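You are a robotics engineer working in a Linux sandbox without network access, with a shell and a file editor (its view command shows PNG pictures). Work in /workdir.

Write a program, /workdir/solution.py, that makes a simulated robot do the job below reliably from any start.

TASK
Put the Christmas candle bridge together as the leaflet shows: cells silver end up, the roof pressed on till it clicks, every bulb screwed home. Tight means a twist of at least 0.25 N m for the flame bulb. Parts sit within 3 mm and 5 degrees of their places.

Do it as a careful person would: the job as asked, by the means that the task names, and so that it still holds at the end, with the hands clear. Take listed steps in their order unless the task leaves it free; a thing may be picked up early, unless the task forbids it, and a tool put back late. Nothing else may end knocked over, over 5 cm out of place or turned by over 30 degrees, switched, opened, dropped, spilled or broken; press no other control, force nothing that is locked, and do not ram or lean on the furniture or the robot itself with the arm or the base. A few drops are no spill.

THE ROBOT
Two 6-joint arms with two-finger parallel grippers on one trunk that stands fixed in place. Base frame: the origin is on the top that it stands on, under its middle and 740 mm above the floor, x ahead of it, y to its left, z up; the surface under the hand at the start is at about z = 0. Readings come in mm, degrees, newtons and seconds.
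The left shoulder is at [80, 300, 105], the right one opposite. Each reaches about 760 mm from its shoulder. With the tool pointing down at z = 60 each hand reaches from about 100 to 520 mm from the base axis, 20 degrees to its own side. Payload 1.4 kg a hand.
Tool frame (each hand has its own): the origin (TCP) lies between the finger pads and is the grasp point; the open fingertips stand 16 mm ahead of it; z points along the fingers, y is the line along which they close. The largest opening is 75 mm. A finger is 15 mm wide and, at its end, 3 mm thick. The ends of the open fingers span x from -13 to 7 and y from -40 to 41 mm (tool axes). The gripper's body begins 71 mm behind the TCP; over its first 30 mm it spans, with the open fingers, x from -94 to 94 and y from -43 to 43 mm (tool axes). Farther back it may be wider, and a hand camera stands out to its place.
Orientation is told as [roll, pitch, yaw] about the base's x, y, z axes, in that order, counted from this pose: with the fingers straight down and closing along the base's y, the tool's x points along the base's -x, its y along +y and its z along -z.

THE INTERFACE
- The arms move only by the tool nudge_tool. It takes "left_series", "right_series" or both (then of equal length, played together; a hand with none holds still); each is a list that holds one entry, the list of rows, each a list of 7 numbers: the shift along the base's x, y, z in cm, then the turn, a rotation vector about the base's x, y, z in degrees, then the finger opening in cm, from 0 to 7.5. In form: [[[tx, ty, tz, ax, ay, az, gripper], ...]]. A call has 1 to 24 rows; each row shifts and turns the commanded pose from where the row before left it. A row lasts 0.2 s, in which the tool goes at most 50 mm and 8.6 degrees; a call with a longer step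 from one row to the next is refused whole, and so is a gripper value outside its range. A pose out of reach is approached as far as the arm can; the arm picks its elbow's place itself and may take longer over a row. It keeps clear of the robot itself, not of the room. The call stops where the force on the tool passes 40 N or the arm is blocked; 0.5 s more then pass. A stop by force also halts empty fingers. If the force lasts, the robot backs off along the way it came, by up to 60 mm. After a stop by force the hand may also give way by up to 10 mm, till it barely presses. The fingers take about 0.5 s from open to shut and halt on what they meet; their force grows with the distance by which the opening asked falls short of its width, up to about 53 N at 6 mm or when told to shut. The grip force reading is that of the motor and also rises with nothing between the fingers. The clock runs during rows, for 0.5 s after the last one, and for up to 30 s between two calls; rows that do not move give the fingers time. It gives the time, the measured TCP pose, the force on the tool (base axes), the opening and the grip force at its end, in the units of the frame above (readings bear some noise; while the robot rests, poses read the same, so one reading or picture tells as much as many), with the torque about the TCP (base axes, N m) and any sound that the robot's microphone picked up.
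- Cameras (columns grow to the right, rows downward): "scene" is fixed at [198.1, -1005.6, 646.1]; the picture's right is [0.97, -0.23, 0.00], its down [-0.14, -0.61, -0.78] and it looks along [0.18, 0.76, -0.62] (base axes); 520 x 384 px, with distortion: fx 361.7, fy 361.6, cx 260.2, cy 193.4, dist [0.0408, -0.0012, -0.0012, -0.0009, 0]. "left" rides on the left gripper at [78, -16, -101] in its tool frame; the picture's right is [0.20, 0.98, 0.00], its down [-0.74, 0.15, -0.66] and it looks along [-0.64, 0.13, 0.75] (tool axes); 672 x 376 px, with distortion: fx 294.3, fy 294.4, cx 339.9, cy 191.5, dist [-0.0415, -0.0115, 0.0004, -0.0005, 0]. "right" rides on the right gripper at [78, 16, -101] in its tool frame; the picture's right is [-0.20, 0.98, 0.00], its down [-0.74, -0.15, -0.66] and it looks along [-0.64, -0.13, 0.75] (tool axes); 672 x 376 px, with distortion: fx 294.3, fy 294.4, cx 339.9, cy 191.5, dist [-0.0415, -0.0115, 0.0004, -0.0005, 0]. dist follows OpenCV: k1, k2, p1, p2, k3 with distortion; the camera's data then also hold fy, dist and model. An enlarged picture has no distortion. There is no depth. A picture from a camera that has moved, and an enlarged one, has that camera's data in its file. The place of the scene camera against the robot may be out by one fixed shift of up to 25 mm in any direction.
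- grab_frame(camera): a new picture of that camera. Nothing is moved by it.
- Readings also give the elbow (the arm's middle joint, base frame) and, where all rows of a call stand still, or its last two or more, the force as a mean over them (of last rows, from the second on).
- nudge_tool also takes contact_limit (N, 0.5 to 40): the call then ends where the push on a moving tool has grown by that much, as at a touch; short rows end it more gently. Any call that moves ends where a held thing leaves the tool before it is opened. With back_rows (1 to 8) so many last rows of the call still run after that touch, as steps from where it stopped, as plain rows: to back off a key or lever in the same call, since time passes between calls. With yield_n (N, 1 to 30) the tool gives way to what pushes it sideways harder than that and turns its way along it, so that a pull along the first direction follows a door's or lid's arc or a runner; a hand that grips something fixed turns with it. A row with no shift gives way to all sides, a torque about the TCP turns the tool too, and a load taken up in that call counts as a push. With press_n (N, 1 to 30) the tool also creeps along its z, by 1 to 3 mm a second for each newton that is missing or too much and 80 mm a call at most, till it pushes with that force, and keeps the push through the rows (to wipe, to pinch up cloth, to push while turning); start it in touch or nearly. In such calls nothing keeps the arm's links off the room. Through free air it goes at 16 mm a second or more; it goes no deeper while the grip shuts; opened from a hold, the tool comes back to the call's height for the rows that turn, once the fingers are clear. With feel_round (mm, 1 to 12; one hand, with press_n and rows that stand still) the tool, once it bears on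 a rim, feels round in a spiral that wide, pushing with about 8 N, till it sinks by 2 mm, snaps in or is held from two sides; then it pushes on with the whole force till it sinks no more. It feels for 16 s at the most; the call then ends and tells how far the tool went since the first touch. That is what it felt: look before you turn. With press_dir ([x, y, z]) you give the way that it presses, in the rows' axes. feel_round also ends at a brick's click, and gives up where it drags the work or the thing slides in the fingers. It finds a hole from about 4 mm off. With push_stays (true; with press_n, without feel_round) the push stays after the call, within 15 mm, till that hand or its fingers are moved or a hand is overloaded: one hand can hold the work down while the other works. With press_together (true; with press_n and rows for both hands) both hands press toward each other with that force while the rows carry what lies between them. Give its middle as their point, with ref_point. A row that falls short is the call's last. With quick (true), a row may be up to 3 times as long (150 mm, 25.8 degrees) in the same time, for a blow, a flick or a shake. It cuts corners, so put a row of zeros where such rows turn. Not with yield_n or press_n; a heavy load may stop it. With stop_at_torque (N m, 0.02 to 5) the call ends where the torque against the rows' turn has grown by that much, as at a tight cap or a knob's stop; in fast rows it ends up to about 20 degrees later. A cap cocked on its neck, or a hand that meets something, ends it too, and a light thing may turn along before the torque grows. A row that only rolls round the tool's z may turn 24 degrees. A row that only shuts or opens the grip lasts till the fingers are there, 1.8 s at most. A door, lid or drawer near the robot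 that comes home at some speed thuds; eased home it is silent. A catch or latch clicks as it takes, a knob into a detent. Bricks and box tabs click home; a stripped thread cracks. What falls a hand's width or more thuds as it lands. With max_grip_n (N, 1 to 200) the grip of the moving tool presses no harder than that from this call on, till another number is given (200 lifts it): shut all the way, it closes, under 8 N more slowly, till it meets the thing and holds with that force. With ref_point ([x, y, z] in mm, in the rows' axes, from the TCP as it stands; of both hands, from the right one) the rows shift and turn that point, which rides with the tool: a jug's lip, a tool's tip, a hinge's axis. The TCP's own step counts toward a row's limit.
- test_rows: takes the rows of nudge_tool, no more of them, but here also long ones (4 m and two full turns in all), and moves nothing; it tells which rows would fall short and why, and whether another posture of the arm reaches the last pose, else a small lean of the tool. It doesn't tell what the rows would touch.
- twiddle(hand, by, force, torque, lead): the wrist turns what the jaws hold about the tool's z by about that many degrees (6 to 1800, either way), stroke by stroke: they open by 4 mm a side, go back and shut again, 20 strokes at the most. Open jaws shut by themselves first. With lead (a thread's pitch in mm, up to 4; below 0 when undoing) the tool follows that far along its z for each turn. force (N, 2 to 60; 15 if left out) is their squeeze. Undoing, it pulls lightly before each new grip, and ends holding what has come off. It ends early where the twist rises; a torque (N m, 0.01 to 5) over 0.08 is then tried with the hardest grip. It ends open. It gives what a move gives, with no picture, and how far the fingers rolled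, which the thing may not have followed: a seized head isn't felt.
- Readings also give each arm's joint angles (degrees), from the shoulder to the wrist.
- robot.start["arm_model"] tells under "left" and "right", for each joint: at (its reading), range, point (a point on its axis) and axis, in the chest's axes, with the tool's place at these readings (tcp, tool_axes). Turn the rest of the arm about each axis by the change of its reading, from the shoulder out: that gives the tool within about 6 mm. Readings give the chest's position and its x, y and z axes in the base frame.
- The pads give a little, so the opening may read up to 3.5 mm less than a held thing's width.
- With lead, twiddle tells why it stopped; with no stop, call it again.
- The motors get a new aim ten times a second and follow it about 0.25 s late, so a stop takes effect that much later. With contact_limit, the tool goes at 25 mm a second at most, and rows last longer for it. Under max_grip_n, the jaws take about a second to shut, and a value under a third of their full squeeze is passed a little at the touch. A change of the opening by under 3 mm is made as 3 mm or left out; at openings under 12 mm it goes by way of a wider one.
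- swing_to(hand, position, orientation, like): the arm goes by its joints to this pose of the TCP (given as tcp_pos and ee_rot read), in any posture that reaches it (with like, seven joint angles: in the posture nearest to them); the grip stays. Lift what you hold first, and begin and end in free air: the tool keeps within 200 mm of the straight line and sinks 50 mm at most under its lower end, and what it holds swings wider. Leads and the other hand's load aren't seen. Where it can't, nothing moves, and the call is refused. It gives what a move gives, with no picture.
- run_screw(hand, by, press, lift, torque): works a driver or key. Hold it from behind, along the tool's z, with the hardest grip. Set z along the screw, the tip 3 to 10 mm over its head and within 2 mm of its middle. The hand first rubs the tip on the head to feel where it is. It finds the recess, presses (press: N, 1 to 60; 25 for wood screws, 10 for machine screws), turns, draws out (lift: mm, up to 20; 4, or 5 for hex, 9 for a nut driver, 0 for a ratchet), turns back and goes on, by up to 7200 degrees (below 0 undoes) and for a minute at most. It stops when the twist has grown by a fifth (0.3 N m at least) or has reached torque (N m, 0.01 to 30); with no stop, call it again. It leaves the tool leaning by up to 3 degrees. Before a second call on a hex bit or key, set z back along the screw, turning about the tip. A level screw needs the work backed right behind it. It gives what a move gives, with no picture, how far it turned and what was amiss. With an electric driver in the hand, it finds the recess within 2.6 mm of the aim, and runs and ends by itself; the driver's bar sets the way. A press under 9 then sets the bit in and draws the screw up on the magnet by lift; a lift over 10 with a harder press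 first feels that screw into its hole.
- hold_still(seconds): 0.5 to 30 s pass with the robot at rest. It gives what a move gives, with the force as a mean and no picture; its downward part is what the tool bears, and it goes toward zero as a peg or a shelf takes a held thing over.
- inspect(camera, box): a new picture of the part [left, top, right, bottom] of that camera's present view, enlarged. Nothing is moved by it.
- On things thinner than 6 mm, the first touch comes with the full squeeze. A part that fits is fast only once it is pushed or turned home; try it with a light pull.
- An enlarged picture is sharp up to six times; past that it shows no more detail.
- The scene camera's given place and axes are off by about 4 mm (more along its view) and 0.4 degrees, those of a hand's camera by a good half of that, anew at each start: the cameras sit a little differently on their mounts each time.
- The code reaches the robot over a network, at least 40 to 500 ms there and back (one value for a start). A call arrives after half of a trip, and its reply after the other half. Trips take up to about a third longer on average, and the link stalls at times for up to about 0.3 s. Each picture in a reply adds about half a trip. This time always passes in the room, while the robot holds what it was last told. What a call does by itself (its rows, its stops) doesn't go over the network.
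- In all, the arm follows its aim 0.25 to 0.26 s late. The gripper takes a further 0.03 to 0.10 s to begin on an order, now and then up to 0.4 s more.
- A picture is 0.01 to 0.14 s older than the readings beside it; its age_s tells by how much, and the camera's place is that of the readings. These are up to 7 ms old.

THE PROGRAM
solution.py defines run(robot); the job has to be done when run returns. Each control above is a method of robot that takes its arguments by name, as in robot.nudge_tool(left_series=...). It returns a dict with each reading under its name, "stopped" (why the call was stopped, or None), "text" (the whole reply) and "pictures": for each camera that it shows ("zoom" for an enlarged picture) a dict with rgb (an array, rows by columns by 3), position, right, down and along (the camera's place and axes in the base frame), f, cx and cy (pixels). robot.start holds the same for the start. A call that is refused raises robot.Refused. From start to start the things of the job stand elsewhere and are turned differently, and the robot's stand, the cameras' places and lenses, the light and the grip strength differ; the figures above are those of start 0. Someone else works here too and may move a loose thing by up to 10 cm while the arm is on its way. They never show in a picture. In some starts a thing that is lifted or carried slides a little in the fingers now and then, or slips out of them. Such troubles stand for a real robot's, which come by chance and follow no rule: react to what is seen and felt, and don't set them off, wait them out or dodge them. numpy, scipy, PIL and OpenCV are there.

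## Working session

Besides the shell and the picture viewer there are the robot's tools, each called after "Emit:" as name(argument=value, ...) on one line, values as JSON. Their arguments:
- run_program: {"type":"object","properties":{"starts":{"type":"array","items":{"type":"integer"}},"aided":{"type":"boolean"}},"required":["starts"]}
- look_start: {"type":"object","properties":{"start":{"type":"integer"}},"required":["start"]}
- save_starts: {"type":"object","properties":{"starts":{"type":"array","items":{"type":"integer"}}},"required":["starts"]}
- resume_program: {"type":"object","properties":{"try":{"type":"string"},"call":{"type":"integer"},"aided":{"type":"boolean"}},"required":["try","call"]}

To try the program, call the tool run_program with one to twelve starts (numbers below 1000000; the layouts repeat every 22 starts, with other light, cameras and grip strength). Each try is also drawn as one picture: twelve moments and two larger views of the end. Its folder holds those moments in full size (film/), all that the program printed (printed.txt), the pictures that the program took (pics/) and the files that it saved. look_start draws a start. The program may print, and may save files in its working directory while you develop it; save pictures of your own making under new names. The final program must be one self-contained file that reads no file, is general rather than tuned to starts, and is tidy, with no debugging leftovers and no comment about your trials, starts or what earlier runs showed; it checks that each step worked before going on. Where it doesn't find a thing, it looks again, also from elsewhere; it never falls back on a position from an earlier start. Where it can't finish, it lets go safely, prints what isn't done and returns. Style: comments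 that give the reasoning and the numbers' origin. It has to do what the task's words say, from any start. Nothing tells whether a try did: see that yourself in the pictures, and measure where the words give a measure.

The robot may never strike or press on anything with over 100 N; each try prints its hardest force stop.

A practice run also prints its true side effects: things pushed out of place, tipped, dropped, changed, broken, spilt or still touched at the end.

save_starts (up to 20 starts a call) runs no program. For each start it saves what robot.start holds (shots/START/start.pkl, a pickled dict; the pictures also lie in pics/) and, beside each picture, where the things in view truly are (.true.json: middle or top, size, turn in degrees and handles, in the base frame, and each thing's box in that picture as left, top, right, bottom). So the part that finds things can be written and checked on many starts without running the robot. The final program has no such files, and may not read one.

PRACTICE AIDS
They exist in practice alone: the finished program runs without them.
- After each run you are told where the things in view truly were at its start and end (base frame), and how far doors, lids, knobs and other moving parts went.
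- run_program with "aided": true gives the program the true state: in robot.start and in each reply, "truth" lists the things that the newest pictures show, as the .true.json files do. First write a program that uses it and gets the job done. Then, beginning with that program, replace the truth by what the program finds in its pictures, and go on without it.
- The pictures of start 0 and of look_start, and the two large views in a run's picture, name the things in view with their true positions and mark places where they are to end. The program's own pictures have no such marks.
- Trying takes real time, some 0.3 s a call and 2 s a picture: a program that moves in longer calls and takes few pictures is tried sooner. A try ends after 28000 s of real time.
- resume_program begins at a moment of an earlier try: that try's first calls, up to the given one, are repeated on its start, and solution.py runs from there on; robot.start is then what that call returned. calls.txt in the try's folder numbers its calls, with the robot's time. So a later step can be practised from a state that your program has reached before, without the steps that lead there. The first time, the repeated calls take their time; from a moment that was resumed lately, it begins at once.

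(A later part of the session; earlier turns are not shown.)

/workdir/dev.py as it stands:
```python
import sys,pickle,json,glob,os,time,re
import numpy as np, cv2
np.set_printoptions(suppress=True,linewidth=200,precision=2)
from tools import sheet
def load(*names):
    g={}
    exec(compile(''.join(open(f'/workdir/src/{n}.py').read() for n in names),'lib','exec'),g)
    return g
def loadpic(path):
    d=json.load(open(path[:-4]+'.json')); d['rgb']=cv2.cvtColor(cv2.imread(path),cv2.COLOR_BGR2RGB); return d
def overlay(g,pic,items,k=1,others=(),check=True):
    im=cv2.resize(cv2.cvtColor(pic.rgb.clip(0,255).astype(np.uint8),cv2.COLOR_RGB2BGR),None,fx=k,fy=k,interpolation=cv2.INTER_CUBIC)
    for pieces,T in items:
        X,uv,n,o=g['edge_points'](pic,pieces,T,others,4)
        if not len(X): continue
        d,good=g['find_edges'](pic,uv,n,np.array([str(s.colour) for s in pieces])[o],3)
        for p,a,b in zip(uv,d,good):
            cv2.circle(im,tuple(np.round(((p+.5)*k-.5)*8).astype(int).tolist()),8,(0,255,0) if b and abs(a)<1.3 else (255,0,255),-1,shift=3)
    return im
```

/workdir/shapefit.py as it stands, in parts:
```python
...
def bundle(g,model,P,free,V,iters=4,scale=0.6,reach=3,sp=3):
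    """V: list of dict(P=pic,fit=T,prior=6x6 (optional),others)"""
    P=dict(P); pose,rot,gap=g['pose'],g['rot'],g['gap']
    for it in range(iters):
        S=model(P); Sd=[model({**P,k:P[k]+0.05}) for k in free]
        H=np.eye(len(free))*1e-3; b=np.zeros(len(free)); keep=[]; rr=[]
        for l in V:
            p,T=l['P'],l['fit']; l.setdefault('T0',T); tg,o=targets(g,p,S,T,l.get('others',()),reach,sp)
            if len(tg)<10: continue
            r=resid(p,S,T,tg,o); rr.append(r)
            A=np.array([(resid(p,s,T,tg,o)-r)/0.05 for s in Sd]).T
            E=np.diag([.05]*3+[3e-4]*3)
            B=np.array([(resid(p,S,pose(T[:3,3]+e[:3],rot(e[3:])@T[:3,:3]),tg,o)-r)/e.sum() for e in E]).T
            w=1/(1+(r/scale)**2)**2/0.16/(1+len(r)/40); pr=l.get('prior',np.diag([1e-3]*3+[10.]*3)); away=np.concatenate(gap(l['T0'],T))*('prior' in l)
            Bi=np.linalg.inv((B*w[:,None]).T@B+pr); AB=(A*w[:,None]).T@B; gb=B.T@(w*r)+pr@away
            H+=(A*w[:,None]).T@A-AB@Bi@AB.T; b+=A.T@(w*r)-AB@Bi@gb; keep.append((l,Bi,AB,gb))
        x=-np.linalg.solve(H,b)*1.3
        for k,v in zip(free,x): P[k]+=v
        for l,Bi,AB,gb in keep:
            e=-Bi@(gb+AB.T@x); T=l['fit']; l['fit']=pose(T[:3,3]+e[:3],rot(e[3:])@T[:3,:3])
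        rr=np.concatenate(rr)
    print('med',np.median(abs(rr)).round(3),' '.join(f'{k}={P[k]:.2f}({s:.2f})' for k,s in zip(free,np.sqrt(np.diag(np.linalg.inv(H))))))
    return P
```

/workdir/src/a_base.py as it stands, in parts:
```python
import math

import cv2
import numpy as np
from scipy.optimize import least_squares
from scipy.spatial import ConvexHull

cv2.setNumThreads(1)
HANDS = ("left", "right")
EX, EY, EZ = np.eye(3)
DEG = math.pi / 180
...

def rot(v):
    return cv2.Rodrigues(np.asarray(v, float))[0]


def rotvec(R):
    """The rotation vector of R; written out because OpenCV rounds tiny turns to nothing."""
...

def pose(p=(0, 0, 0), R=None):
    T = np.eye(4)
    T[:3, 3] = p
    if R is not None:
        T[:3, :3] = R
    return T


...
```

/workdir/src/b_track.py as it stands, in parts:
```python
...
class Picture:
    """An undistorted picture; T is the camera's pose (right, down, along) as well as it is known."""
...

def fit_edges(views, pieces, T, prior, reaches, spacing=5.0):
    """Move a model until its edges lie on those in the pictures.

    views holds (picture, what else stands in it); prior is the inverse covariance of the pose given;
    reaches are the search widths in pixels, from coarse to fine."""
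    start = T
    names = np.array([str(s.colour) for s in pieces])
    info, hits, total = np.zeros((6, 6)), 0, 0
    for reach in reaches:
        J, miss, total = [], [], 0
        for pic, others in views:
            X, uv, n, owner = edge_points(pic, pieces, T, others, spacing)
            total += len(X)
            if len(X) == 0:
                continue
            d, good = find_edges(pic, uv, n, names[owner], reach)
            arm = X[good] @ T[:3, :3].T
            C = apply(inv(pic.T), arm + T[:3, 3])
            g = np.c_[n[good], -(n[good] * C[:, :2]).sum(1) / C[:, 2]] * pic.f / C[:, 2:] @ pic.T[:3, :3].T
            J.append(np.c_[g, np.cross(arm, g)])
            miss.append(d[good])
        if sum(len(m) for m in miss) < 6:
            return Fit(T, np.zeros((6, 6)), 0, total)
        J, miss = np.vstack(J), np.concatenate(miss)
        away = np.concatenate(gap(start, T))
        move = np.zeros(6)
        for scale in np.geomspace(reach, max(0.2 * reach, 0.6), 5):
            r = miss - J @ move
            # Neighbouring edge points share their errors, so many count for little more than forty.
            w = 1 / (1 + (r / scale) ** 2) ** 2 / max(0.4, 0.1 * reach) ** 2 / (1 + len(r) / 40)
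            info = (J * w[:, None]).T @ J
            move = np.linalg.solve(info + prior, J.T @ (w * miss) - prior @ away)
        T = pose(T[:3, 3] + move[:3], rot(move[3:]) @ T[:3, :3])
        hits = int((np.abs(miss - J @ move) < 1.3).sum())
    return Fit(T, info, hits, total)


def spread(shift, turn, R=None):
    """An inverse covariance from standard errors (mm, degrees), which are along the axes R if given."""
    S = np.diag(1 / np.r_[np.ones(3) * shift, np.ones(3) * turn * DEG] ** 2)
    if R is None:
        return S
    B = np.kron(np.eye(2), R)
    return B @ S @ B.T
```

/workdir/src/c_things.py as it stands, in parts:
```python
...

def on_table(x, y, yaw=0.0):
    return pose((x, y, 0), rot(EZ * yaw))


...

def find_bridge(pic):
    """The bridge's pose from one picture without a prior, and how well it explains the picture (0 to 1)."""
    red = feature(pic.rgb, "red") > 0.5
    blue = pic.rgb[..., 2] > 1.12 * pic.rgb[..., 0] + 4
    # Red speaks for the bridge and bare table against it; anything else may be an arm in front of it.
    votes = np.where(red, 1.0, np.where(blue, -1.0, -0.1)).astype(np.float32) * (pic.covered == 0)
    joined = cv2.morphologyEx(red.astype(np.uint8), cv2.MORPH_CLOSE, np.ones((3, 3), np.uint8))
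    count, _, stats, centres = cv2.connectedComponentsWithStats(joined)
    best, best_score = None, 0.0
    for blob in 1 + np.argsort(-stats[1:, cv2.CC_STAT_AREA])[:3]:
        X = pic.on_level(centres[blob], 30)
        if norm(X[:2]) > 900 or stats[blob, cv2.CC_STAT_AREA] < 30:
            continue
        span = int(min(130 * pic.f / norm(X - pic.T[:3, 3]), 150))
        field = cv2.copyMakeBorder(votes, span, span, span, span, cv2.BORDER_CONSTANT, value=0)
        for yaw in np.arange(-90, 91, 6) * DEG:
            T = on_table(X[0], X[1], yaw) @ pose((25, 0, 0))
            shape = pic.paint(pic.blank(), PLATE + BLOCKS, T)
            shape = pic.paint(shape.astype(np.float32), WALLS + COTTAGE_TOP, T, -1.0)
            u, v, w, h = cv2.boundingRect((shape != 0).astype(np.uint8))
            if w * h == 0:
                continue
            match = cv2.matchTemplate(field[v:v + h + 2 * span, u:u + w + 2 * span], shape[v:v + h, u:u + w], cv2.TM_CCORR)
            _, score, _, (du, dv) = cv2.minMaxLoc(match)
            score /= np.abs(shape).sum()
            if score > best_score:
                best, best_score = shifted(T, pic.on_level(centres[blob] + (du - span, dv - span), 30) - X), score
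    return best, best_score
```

View /workdir/tmp/a.png

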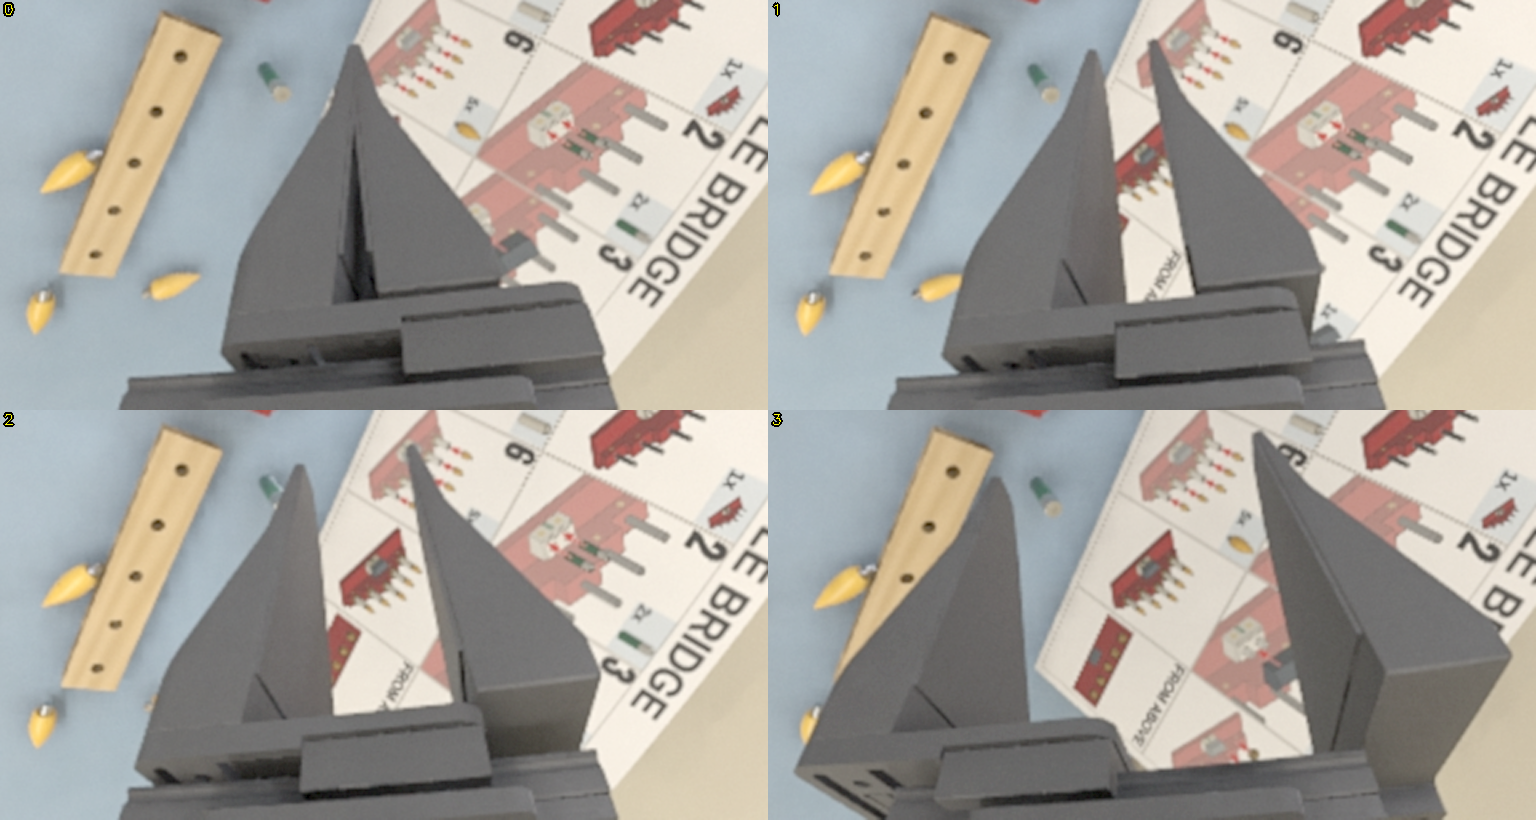

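```bash
cd /workdir && mkdir -p old && cp src/*.py old/ && python3 - <<'EOF'
s=open('src/a_base.py').read()
i=s.index('def pose(')
head=s[:i].replace('''import math

import cv2
import numpy as np
from scipy.optimize import least_squares
from scipy.spatial import ConvexHull
''','''import math

import cv2
import numpy as np
from scipy.spatial import ConvexHull
from scipy.spatial.transform import Rotation
''').replace('''def rot(v):
    return cv2.Rodrigues(np.asarray(v, float))[0]
''','''def rot(v):
    """The rotation matrix of a rotation vector, or a stack of them."""
    v = np.asarray(v, float)
    return cv2.Rodrigues(v)[0] if v.ndim == 1 else Rotation.from_rotvec(v).as_matrix()
''')
tail='''def pose(p=(0, 0, 0), R=np.eye(3)):
    """A 4 x 4 pose, or a stack of them."""
    p = np.asarray(p, float)
    T = np.zeros(np.broadcast_shapes(p.shape[:-1], R.shape[:-2]) + (4, 4))
    T[..., :3, :3], T[..., :3, 3], T[..., 3, 3] = R, p, 1.0
    return T


def inv(T):
    R = np.swapaxes(T[..., :3, :3], -1, -2)
    return pose(-(R @ T[..., :3, 3:])[..., 0], R)


def apply(T, X):
    """Points carried by a pose; a stack of poses gives a stack of point sets."""
    X = np.asarray(X, float) @ np.swapaxes(T[..., :3, :3], -1, -2)
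    return X + (T[:3, 3] if T.ndim == 2 else T[..., None, :3, 3])


def unit(v):
    v = np.asarray(v, float)
    return v / np.maximum(np.linalg.norm(v, axis=-1, keepdims=True), 1e-12)


def norm(v):
    return float(np.linalg.norm(v))


def cross(a, b):
    return a[..., [1, 2, 0]] * b[..., [2, 0, 1]] - a[..., [2, 0, 1]] * b[..., [1, 2, 0]]


def angle(a, b):
    return math.atan2(norm(cross(a, b)), float(np.dot(a, b)))


def wrap(a):
    return (a + math.pi) % (2 * math.pi) - math.pi


def turn_between(a, b):
    """The smallest rotation that takes direction a to direction b."""
    n = cross(a, b)
    if norm(n) < 1e-9:
        n = cross(a, EX if abs(a[0]) < 0.9 else EY)
    return rot(unit(n) * angle(a, b))


def shifted(T, d):
    return pose(T[..., :3, 3] + d, T[..., :3, :3])


def turned(T, v, about):
    """T turned by the rotation vector v about a point."""
    return pose(about, rot(v)) @ shifted(T, -np.asarray(about))


def moved(T, step):
    """T shifted by step[:3] and turned about its own origin by step[3:]."""
    return pose(T[:3, 3] + step[:3], rot(step[3:]) @ T[:3, :3])


def gap(A, B):
    """The step that leads from pose A to pose B."""
    return np.concatenate([B[:3, 3] - A[:3, 3], rotvec(B[:3, :3] @ A[:3, :3].T)])


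def on_table(x, y, yaw=0.0):
    return pose((x, y, 0), rot(EZ * yaw))


def yaw_of(T):
    return math.atan2(T[1, 0], T[0, 0])


DOWN = np.diag([-1.0, 1.0, -1.0])


def tool_axes(heading, lean=0.0):
    """Tool axes: the hand's camera looks toward `heading`, and the fingers lean that way from straight down."""
    return rot(np.multiply.outer(heading, EZ)) @ rot(np.multiply.outer(lean, -EY)) @ DOWN


def read_pose(reply, hand):
    roll, pitch, yaw = np.radians(reply[hand + "_ee_rot"])
    return pose(reply[hand + "_tcp_pos"], rot(EZ * yaw) @ rot(EY * pitch) @ rot(EX * roll) @ DOWN)


# ---------------------------------------------------------------- kinematics

class Chain:
    """One arm's kinematics. The link lengths are those of robot.start["arm_model"] folded back to zero angles.

    Its third joint never moves and is left out. All methods also take stacks."""
    SHOULDER, UPPER, FORE, WRIST, REACH, OFFSET = 20.0, 264.0, (-60.0, 245.0), 74.0, 166.3, 44.0

    def __init__(self, start, hand):
        model = start["arm_model"][hand]
        self.sign = 1.0 if hand == "right" else -1.0
        self.foot = np.array([*model["point"][0][:2], start["chest position"][2]]).round()
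        self.limits = np.radians(np.delete(np.array(model["range"], float), 2, axis=0))

    def frames(self, q):
        """The tool's pose, and a point on and the direction of each joint's axis."""
        s, q = self.sign, np.asarray(q)[..., None]
        q1, q2, q3, q4, q5, q6 = (q[..., k, :] for k in range(6))
        out, n = np.cos(q1) * EX + s * np.sin(q1) * EY, np.cos(q1) * EY - s * np.sin(q1) * EX

        def tipped(a):
            return out * np.sin(a) + EZ * np.cos(a), out * np.cos(a) - EZ * np.sin(a)

        shoulder = self.foot + self.SHOULDER * out
        elbow = shoulder + self.UPPER * tipped(q2)[0]
        u, v = tipped(q2 + q3)
        wrist = elbow + self.FORE[1] * u + self.FORE[0] * v
        u, v = tipped(q2 + q3 + q4)
        centre = wrist + self.WRIST * u
        z = u * np.sin(q5) + s * n * np.cos(q5)
        w = cross(z, v)
        x, y = v * np.cos(q6) + s * w * np.sin(q6), w * np.cos(q6) - s * v * np.sin(q6)
        return (pose(centre + self.REACH * z + self.OFFSET * x, np.stack([x, y, z], -1)),
                np.stack([self.foot + 0 * n, shoulder, elbow, wrist, centre, centre], -2),
                np.stack([s * EZ + 0 * n, n, n, n, s * v, s * z], -2))

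    def forward(self, q):
        return self.frames(q)[0]

    def inverse(self, T):
        """Joint angles with the elbow up; NaN where the wrist cannot get there. Limits are not checked."""
        s = self.sign
        x, y, z = (T[..., :3, k] for k in range(3))
        centre = T[..., :3, 3] - self.REACH * z - self.OFFSET * x - self.foot
        q1 = np.arctan2(centre[..., 1], centre[..., 0])
        c, d = np.cos(q1), np.sin(q1)
        z_out, z_across = z[..., 0] * c + z[..., 1] * d, z[..., 1] * c - z[..., 0] * d
        pitch = np.arctan2(z_out, z[..., 2]) % (2 * math.pi)
        q5 = np.arctan2(np.hypot(z_out, z[..., 2]), s * z_across)
        r = np.hypot(centre[..., 0], centre[..., 1]) - self.WRIST * np.sin(pitch) - self.SHOULDER
        h = centre[..., 2] - self.WRIST * np.cos(pitch)
        fore = math.hypot(*self.FORE)
        bend = (r * r + h * h - self.UPPER ** 2 - fore ** 2) / (2 * self.UPPER * fore)
        bend = np.arccos(np.where(np.abs(bend) <= 1, bend, np.nan))
        q2 = np.arctan2(r, h) - np.arctan2(fore * np.sin(bend), self.UPPER + fore * np.cos(bend))
        q3 = bend - math.atan2(*self.FORE)
        v = np.stack([c * np.cos(pitch), d * np.cos(pitch), -np.sin(pitch)], -1)
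        q6 = s * np.arctan2(-(y * v).sum(-1), (x * v).sum(-1))
        return np.stack([s * q1, q2, q3, wrap(pitch - q2 - q3), q5, q6], -1)
'''
open('src/a_base.py','w').write(head+tail)
t=open('src/b_track.py').read()
t=t.replace("away = np.concatenate(gap(start, T))","away = gap(start, T)").replace("T = pose(T[:3, 3] + move[:3], rot(move[3:]) @ T[:3, :3])","T = moved(T, move)").replace("np.cross(arm, g)","cross(arm, g)")
open('src/b_track.py','w').write(t)
t=open('src/c_things.py').read()
i=t.index('def on_table'); j=t.index('def find_bridge')
open('src/c_things.py','w').write(t[:i]+t[j:])
t=open('shapefit.py').read().replace("np.concatenate(gap(l['T0'],T))","gap(l['T0'],T)")
open('shapefit.py','w').write(t)
EOF
./py - <<'EOF'
from dev import *
g=load('a_base'); o={}; exec(open('old/a_base.py').read(),o)
st=pickle.load(open('shots/3/start.pkl','rb'))
for h in ('left','right'):
    c=g['Chain'](st,h); d=o['Chain'](st,h)
    Q=np.random.uniform([-1,0,1,0,.5,-2],[1,1,2,1,2.5,2],(1000,6))
    t=time.time(); T,P,A=c.frames(Q); q=c.inverse(T); print(time.time()-t, np.nanmedian(abs(q-Q).max(1)), abs(T[5]-d.forward(Q[5])).max(), abs(A[5]-d.frames(Q[5])[2]).max(), abs(c.forward(Q[5])-T[5]).max())
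    t=time.time(); [c.inverse(c.forward(x)) for x in Q]; print(time.time()-t)
print(st['pictures']['scene'].keys(), [k for k in st], st['text'][:300])
print(g['tool_axes'](np.zeros(3),np.ones(3)).shape, g['tool_axes'](0.,0.5))
EOF
```

```text
0.001275777816772461 4.440892098500626e-16 0.0 0.0 0.0
0.10369610786437988
0.0011818408966064453 4.440892098500626e-16 0.0 0.0 0.0
0.1020803451538086
dict_keys(['position', 'right', 'down', 'along', 'f', 'cx', 'cy', 'fy', 'dist', 'model', 'age_s', 'rgb']) ['stopped', 'text', 't', 'left_tcp_pos', 'left_ee_rot', 'left_ft_force', 'left_ft_torque', 'left_finger_gap', 'left_finger_force', 'left_joint angles', 'left_elbow', 'right_tcp_pos', 'right_ee_rot', 'right_ft_force', 'right_ft_torque', 'right_finger_gap', 'right_finger_force', 'right_joint angles', 'right_elbow', 'chest position', 'chest axes', 'pictures', 'arm_model'] t: 0.0
left_tcp_pos: [183.7, 526.4, 132.7]
left_ee_rot: [-0.2, 0.6, 0.5]
left_ft_force: [-0.4, 0.5, -0.4]
left_ft_torque: [0.03, 0.02, 0.02]
left_finger_gap: 74.9
left_finger_force: 0.0
left_joint angles: [-53.3, 2.6, 0.0, 100.3, 77.6, 90.3, -52.8]
left_elbow: [78.9, 325.9, 368.9]
right_tcp_pos: [39
(3, 3, 3) [[-0.88  0.    0.48]
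 [ 0.    1.    0.  ]
 [-0.48  0.   -0.88]]
```

```bash
cd /workdir && cat > src/d_belief.py <<'EOF'


# ---------------------------------------------------------------- what is known, and how well

class Arm(Chain):
    """An arm together with the errors of its readings, which are some millimetres and degrees.

    The errors are a pose of the foot, a pose of the camera on the wrist, and five terms for each joint: an offset,
    an eccentric encoder (sine, cosine), sag under the links' weight, and a rest that only holds nearby."""
    WEIGHTS = np.array([12.0, 10.0, 4.5, 3.5, 7.0])  # newtons; rough values do, since the sag per N m is learned
    NEARBY, NEARBY_RANGE = 0.07 * DEG, 25 * DEG
    DOUBT = np.r_[[12, 12, 8], np.radians(np.r_[[1.5] * 3, [1, 1, 1, 3, 3, 3], [0.25] * 12, [0, .1, .1, .5, .5, .5]]),
                  [NEARBY] * 6, [4, 4, 4], np.radians([1.5] * 3)]

    def __init__(self, start, hand):
        super().__init__(start, hand)
        self.hand = hand
        self.base, self.slack = pose(self.foot), np.zeros((5, 6))
        self.camera = inv(read_pose(start, hand)) @ Picture(start["pictures"][hand]).given
        self.tcp = inv(self.camera)  # the point between the pads, as the camera sees it
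        self.q = self.inverse(read_pose(start, hand))

    def terms(self, q):
        T, points, axes = self.frames(q)
        middles = np.concatenate([(points[..., 1:5, :] + points[..., 2:6, :]) / 2,
                                  points[..., 5:, :] + 70 * T[..., None, :3, 2]], -2)
        carried = np.triu(np.ones((6, 5)), -1) * self.WEIGHTS / 1000
        moments = carried @ middles - carried.sum(1)[:, None] * points
        torque = moments[..., 0] * axes[..., 1] - moments[..., 1] * axes[..., 0]
        return np.stack([np.ones_like(q), np.sin(q), np.cos(q), torque, np.ones_like(q)], -2)

    def links(self, q):
        """For joint readings q: the camera's true pose, and the joints' true points and axes."""
        T, points, axes = self.frames(q + (self.terms(q) * self.slack).sum(-2))
        B = self.base @ pose(-self.foot)
        return B @ T @ self.camera, apply(B, points), axes @ B[:3, :3].T

    def eye(self, q=None):
        return self.links(self.q if q is None else q)[0]

    def tool(self, q=None):
        return self.eye(q) @ self.tcp

    def solve(self, T):
        """The joint readings at which the tool truly stands at T; NaN where it cannot."""
        true = self.inverse(pose(self.foot) @ inv(self.base) @ T @ inv(self.camera @ self.tcp))
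        q = true - self.slack[0]
        for _ in range(2):
            q = true - (self.terms(q) * self.slack).sum(-2)
        return q

    def leeway(self, q):
        """How far the nearest joint is from its limit; the elbow counts as stretched 12 degrees before it is."""
        low = np.maximum(self.limits[:, 0], np.radians([-180, -180, 26, -180, -180, -180]))
        return np.nan_to_num(np.minimum(q - low, self.limits[:, 1] - q).min(-1), nan=-9.0)

    def effect(self, X):
        """How each error term moves a thing at X that rides with the camera."""
        eye, points, axes = self.links(self.q)

        def about(directions, origins):
            return np.vstack([cross(directions, X - origins).T, directions.T])

        joints = about(axes, points)
        return np.hstack([np.eye(6)[:, :3], about(np.eye(3), self.base[:3, 3]), *(joints * t for t in self.terms(self.q)),
                          np.vstack([eye[:3, :3], np.zeros((3, 3))]), about(eye[:3, :3].T, eye[:3, 3])])

    def amend(self, step):
        self.base = moved(self.base, step[:6])
        self.slack = self.slack + step[6:36].reshape(5, 6)
        self.camera = self.camera @ pose(step[36:39], rot(step[39:]))


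class Thing:
    """Something on the table. `holder` is the arm that carries it, and `grip` its pose in that tool's axes."""

    def __init__(self, kind, T):
        self.kind, self.T = kind, T
        self.holder = self.grip = self.place = None
        self.sightings = self.misses = 0

    def amend(self, step):
        self.T = moved(self.T, step)


class Belief:
    """A Kalman filter over the arms' errors and the things' poses: every look at a thing also calibrates the arm."""

    def __init__(self):
        self.members, self.P = [], np.zeros((0, 0))

    def add(self, member, cov):
        n = len(self.P)
        self.P = np.pad(self.P, (0, len(cov)))
        self.P[n:, n:] = cov
        member.slot = np.arange(n, len(self.P))
        self.members.append(member)

    def remove(self, member):
        if member in self.members:
            self.members.remove(member)
            self.P = np.delete(np.delete(self.P, member.slot, 0), member.slot, 1)
            for other in self.members:
                other.slot = other.slot - len(member.slot) * (other.slot[0] > member.slot[0])

    def doubt(self, member):
        return self.P[np.ix_(member.slot, member.slot)]

    def loosen(self, member, cov):
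        self.P[np.ix_(member.slot, member.slot)] += cov

    def arrive(self, arm, q):
        """The arm now reads q: what only held near its last posture fades."""
        if norm(q - arm.q) > 1e-6:
            keep = 0.97 * np.exp(-np.abs(q - arm.q) / arm.NEARBY_RANGE)
            nearby = arm.slot[30:36]
            self.P[nearby] *= keep[:, None]
            self.P[:, nearby] *= keep
            self.P[nearby, nearby] += (1 - keep ** 2) * arm.NEARBY ** 2
            arm.slack[4] *= keep
            arm.q = q

    def seen_from(self, arm, thing):
        """How the thing's pose against the arm's camera hangs on the unknowns, and that pose's covariance."""
        H = np.zeros((6, len(self.P)))
        H[:, thing.slot] = np.eye(6)
        if arm:
            H[:, arm.slot] = -arm.effect(thing.T[:3, 3])
        return H, H @ self.P @ H.T

    def absorb(self, H, S, step, info):
        """Take in a fit that began with the covariance S, moved by `step` and brought the information `info`."""
        gain = np.linalg.solve(S, H @ self.P).T
        self.P -= gain @ (S - np.linalg.inv(np.linalg.inv(S) + info)) @ gain.T
        self.P = (self.P + self.P.T) / 2
        change = gain @ step
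        for member in self.members:
            member.amend(change[member.slot])

    def pin(self, arm, thing, T, cov):
        """The thing is at T, within that covariance: in the room, or against the arm's hand if one is given."""
        H, S = self.seen_from(arm, thing)
        self.absorb(H, S, S @ np.linalg.solve(S + cov, gap(thing.T, T)), np.linalg.inv(cov))
EOF
python3 - <<'EOF'
t=open('/workdir/src/b_track.py').read()
i=t.index('def spread(')
t=t[:i]+'''def spread(shift, turn, R=np.eye(3)):
    """The covariance of a pose from standard errors (mm, degrees) along the axes R."""
    B = np.kron(np.eye(2), R)
    return B @ np.diag(np.r_[np.ones(3) * shift, np.ones(3) * turn * DEG] ** 2) @ B.T
'''
t=t.replace('''def fit_edges(views, pieces, T, prior, reaches, spacing=5.0):''','''def fit_edges(views, pieces, T, doubt, reaches, spacing=5.0):''').replace("prior is the inverse covariance of the pose given;","doubt is the covariance of the pose given;").replace("    start = T\n","    start, prior = T, np.linalg.inv(doubt)\n")
open('/workdir/src/b_track.py','w').write(t)
EOF
cat > tmp/ekf1.py <<'EOF'
from dev import *
g=load('a_base','b_track','c_things','d_belief'); globals().update(g)
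OBS=pickle.load(open('tmp/obs.pkl','rb'))
def run(D=None,near=0.07,rng=25,show=False):
    Arm.NEARBY,Arm.NEARBY_RANGE=near*DEG,rng*DEG
    out=[]; ll=[]
    for s,(st,o) in OBS.items():
        arms={h:Arm(st,h) for h in HANDS}; br=Thing(None,pose([*{6:(408.9,-38.5),7:(409,-305),16:(409,0)}[s],0]))
        for rep in range(2):
            B=Belief()
            for a in arms.values():
                d=Arm.DOUBT.copy(); d[30:36]=near*DEG
                for k,v in (D or {}).items(): d[slice(*k)]=np.array(v)*DEG
                B.add(a,np.diag(d**2)); a.slack[1:]=0
            B.add(br,spread((20,20,.01),(.001,.001,5)))
            for k,l in enumerate(o if rep else o[:12]):
                a=arms[l['hand']]; B.arrive(a,a.inverse(read_pose(l['r'],l['hand'])) if 'r' in l else l['q'])
                H,S=B.seen_from(a,br); z=a.eye()@l['rel']; C=np.linalg.inv(l['info'])+spread(.1,.01); e=gap(br.T,z); m=e@np.linalg.solve(S+C,e)
                if rep and k>14:
                    tcp=a.tool()[:3,3]; out.append(np.r_[e[:3]+cross(e[3:],tcp-br.T[:3,3]),e[3:]/DEG]); ll.append(min(m,30)+np.linalg.slogdet(S+C)[1])
                if m<60 or k<14: B.pin(a,br,z,C)
        if show:
            for a in arms.values(): print(s,a.hand,gap(pose(a.foot),a.base)*[1,1,1,57,57,57],'\n',np.degrees(a.slack[:4]).ravel())
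    print(D,near,rng,'nll %.2f'%np.mean(ll),1.48*np.median(np.abs(out),0),len(out))
if __name__=='__main__':
    print(OBS[6][1][0].keys())
    run(show=True)
    for n in (.02,.04,.12): run(near=n)
    for r in (10,60): run(rng=r)
    for v in (.05,.6): run({(12,24):v})
    run({(24,30):[0,.03,.03,.1,.1,.1]}); run({(24,30):[0,.3,.3,1.5,1.5,1.5]})
EOF
./py tmp/ekf1.py
```

```text
dict_keys(['hand', 'tag', 'q', 'q0', 'rel', 'info', 'fit', 'Tr', 'force', 'torque'])
6 left [-1.71  2.72 -9.96 -0.25 -1.29 -1.33] 
 [ 0.59  0.64 -1.83  0.48  0.64  0.46 -0.32 -0.02 -0.1  -0.16  0.04 -0.14  0.16  0.2  -0.15  0.19  0.42 -0.03  0.    0.05  0.1   0.1   0.22 -0.  ]
6 right [  4.77   3.   -10.26   0.43  -0.57  -0.62] 
 [-0.87 -0.98 -1.26  5.74 -0.72  1.25 -0.02 -0.16  0.05 -0.15 -0.1  -0.21 -0.11  0.59  0.03  0.06  0.24  0.03  0.    0.08  0.23  0.24  0.26 -0.  ]
7 left [0. 0. 0. 0. 0. 0.] 
 [0. 0. 0. 0. 0. 0. 0. 0. 0. 0. 0. 0. 0. 0. 0. 0. 0. 0. 0. 0. 0. 0. 0. 0.]
7 right [ 2.09 -3.   -7.71  0.15 -1.15  1.14] 
 [ 0.34 -0.24 -1.11  1.62  0.8  -0.85 -0.2  -0.06  0.18 -0.04  0.28 -0.18  0.06  0.34  0.29  0.27  0.35  0.1   0.    0.06  0.25  0.12  0.5  -0.  ]
16 left [16.69  2.52 -6.06 -0.08 -1.56 -0.88] 
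 [-0.31  1.17 -0.25  2.19 -3.59  2.29 -0.42 -0.08  0.13  0.03 -0.02 -0.09  0.17 -0.31  0.13  0.24  0.53 -0.    0.    0.04  0.09  0.09  0.66  0.  ]
16 right [-16.33   0.17  -6.76  -0.04  -1.43  -0.32] 
 [-0.82 -0.83 -0.95 -2.07 -0.61  3.57 -0.1   0.02  0.38 -0.23  0.07 -0.18 -0.13  0.62  0.29  0.61  0.23 -0.01  0.    0.1   0.15 -0.2   1.34  0.  ]
None 0.07 25 nll -24.57 [0.94 0.93 0.78 0.15 0.22 0.25] 247
None 0.02 25 nll -14.39 [1.4  1.1  1.08 0.22 0.25 0.31] 247
None 0.04 25 nll -21.42 [1.02 0.93 0.83 0.16 0.24 0.26] 247
None 0.12 25 nll -26.95 [0.89 0.93 0.74 0.16 0.19 0.25] 247
None 0.07 10 nll -25.78 [0.93 0.91 0.7  0.14 0.21 0.26] 247
None 0.07 60 nll -22.96 [1.04 0.94 0.81 0.17 0.22 0.27] 247
{(12, 24): 0.05} 0.07 25 nll -24.29 [0.99 0.95 0.77 0.17 0.22 0.25] 247
{(12, 24): 0.6} 0.07 25 nll -24.60 [0.95 0.88 0.79 0.15 0.23 0.25] 247
{(24, 30): [0, 0.03, 0.03, 0.1, 0.1, 0.1]} 0.07 25 nll -24.18 [0.93 0.93 0.77 0.16 0.21 0.25] 247
{(24, 30): [0, 0.3, 0.3, 1.5, 1.5, 1.5]} 0.07 25 nll -24.47 [1.01 0.93 0.8  0.15 0.23 0.25] 247
```

```bash
cd /workdir && cat > tmp/ekf2.py <<'EOF'
import ekf1
from ekf1 import *
old=Arm.terms; arr=Belief.arrive
def mk(width,mode):
    def terms(self,q):
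        t=old(self,q); d=getattr(self,'dirn',np.zeros(6))
        if mode=='dir': t[...,1,:]=d
        if mode=='sign': t[...,1,:]=np.tanh(t[...,3,:]/width)
        if mode=='sin2': t[...,1,:]=np.sin(width*q); t[...,2,:]=np.cos(width*q)
        return t
    def arrive(self,a,q):
        a.dirn=np.clip(getattr(a,'dirn',0)+(q-a.q)/(width*DEG),-1,1); arr(self,a,q)
    Arm.terms=terms; Belief.arrive=arrive
run(near=.12)
for w,m in ((.1,'dir'),(.5,'dir'),(2,'dir'),(.05,'sign'),(.2,'sign'),(2,'sin2'),(3,'sin2'),(5,'sin2')):
    mk(w,m); print(w,m,end=' '); run(near=.12,show=(w,m)==(.5,'dir'))
EOF
./py tmp/ekf2.py
```

```text
None 0.12 25 nll -26.95 [0.89 0.93 0.74 0.16 0.19 0.25] 247
0.1 dir None 0.12 25 nll -29.67 [0.77 0.69 0.69 0.15 0.2  0.18] 247
0.5 dir 6 left [-7.12  2.42 -8.48 -0.15 -1.27 -0.84] 
 [ 0.14  0.68 -1.39  0.07  0.69 -2.24 -0.13  0.01  0.   -0.09 -0.1  -0.13 -0.04  0.16 -0.07 -0.04  0.26  0.08  0.    0.03  0.05  0.31  0.08 -0.  ]
6 right [  9.87   1.74 -10.64   0.43  -0.57   0.08] 
 [-0.4  -0.51 -0.63  5.59 -0.78  0.46 -0.14  0.01  0.03 -0.06 -0.09 -0.16 -0.34  0.22  0.12 -0.07  0.14 -0.09  0.    0.06  0.13  0.19  0.3  -0.  ]
7 left [0. 0. 0. 0. 0. 0.] 
 [0. 0. 0. 0. 0. 0. 0. 0. 0. 0. 0. 0. 0. 0. 0. 0. 0. 0. 0. 0. 0. 0. 0. 0.]
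7 right [ 1.77  1.31 -6.74  0.15 -1.14 -0.54] 
 [-0.64  0.01 -0.74  1.51  1.05 -1.55 -0.12 -0.01 -0.02 -0.02 -0.08 -0.12  0.02  0.17  0.13  0.04  0.25  0.08  0.    0.06  0.18  0.31  0.38 -0.  ]
16 left [ 9.1   2.23 -5.52  0.07 -1.44  0.7 ] 
 [-0.37  0.87  0.36  2.2  -3.55 -2.45 -0.16 -0.01 -0.   -0.06 -0.08 -0.07 -0.09 -0.1   0.09  0.03  0.36  0.04  0.    0.03  0.02  0.08  0.46  0.  ]
16 right [-9.01 -2.79 -5.55 -0.23 -1.23  0.41] 
 [ 0.06 -0.61 -0.51 -2.56 -0.56  2.74 -0.08 -0.04 -0.01  0.01 -0.07 -0.05 -0.11  0.35  0.27  0.42  0.24 -0.02  0.    0.1   0.12 -0.08  0.5  -0.  ]
None 0.12 25 nll -29.42 [0.75 0.71 0.73 0.15 0.2  0.17] 247
2 dir None 0.12 25 nll -28.40 [0.8  0.78 0.72 0.16 0.19 0.19] 247
0.05 sign None 0.12 25 nll -26.80 [0.98 0.87 0.74 0.17 0.2  0.26] 247
0.2 sign None 0.12 25 nll -26.83 [1.   0.9  0.74 0.16 0.2  0.27] 247
2 sin2 None 0.12 25 nll -26.75 [0.87 0.89 0.71 0.15 0.21 0.28] 247
3 sin2 None 0.12 25 nll -26.60 [0.98 0.89 0.72 0.15 0.22 0.27] 247
5 sin2 None 0.12 25 nll -26.45 [0.96 0.99 0.8  0.17 0.22 0.27] 247
```

```bash
cd /workdir && cat > tmp/ekf2.py <<'EOF'
import ekf1
from ekf1 import *
arr=Belief.arrive
def mk(b,t0):
    b=np.radians(b)
    def arrive(self,a,q):
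        a.dirn=np.clip(getattr(a,'dirn',0)+(q-getattr(a,'raw',q))/b,-1,1); a.raw=q
        arr(self,a,q+b*np.clip(-a.dirn+a.terms(q)[3]/t0,-1,1))
    Belief.arrive=arrive
for b in ([.13]*6,[.13,.13,.13,.09,.09,.1],[.13,.13,.13,.18,.18,.18]):
  for t0 in (.03,.1,.3,1):
    mk(b,t0); print(b,t0,end=' '); run(near=.09)
mk([.13]*6,.3)
for n in (.04,.06,.12): run(near=n)
for r in (5,10,50): run(near=.07,rng=r)
EOF
./py tmp/ekf2.py
```

```text
[0.13, 0.13, 0.13, 0.13, 0.13, 0.13] 0.03 None 0.09 25 nll -29.22 [0.78 0.74 0.68 0.15 0.19 0.18] 247
[0.13, 0.13, 0.13, 0.13, 0.13, 0.13] 0.1 None 0.09 25 nll -29.20 [0.81 0.72 0.68 0.14 0.2  0.18] 247
[0.13, 0.13, 0.13, 0.13, 0.13, 0.13] 0.3 None 0.09 25 nll -29.07 [0.83 0.72 0.72 0.14 0.19 0.18] 247
[0.13, 0.13, 0.13, 0.13, 0.13, 0.13] 1 None 0.09 25 nll -28.26 [0.84 0.75 0.74 0.14 0.2  0.18] 247
[0.13, 0.13, 0.13, 0.09, 0.09, 0.1] 0.03 None 0.09 25 nll -29.33 [0.77 0.73 0.68 0.15 0.19 0.18] 247
[0.13, 0.13, 0.13, 0.09, 0.09, 0.1] 0.1 None 0.09 25 nll -29.39 [0.79 0.67 0.68 0.13 0.2  0.18] 247
[0.13, 0.13, 0.13, 0.09, 0.09, 0.1] 0.3 None 0.09 25 nll -29.38 [0.81 0.67 0.7  0.13 0.19 0.18] 247
[0.13, 0.13, 0.13, 0.09, 0.09, 0.1] 1 None 0.09 25 nll -28.83 [0.82 0.7  0.7  0.14 0.21 0.18] 247
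[0.13, 0.13, 0.13, 0.18, 0.18, 0.18] 0.03 None 0.09 25 nll -28.73 [0.81 0.75 0.69 0.16 0.18 0.19] 247
[0.13, 0.13, 0.13, 0.18, 0.18, 0.18] 0.1 None 0.09 25 nll -28.65 [0.85 0.75 0.7  0.15 0.22 0.19] 247
[0.13, 0.13, 0.13, 0.18, 0.18, 0.18] 0.3 None 0.09 25 nll -28.30 [0.83 0.72 0.68 0.15 0.21 0.2 ] 247
[0.13, 0.13, 0.13, 0.18, 0.18, 0.18] 1 None 0.09 25 nll -27.00 [0.95 0.84 0.78 0.18 0.23 0.19] 247
None 0.04 25 nll -22.73 [1.07 0.85 0.86 0.15 0.22 0.2 ] 247
None 0.06 25 nll -27.60 [0.82 0.75 0.75 0.14 0.2  0.18] 247
None 0.12 25 nll -29.53 [0.82 0.69 0.67 0.13 0.19 0.18] 247
None 0.07 5 nll -29.80 [0.8  0.7  0.63 0.13 0.19 0.17] 247
None 0.07 10 nll -29.26 [0.81 0.7  0.68 0.13 0.2  0.17] 247
None 0.07 50 nll -27.23 [0.85 0.75 0.77 0.14 0.2  0.18] 247
```

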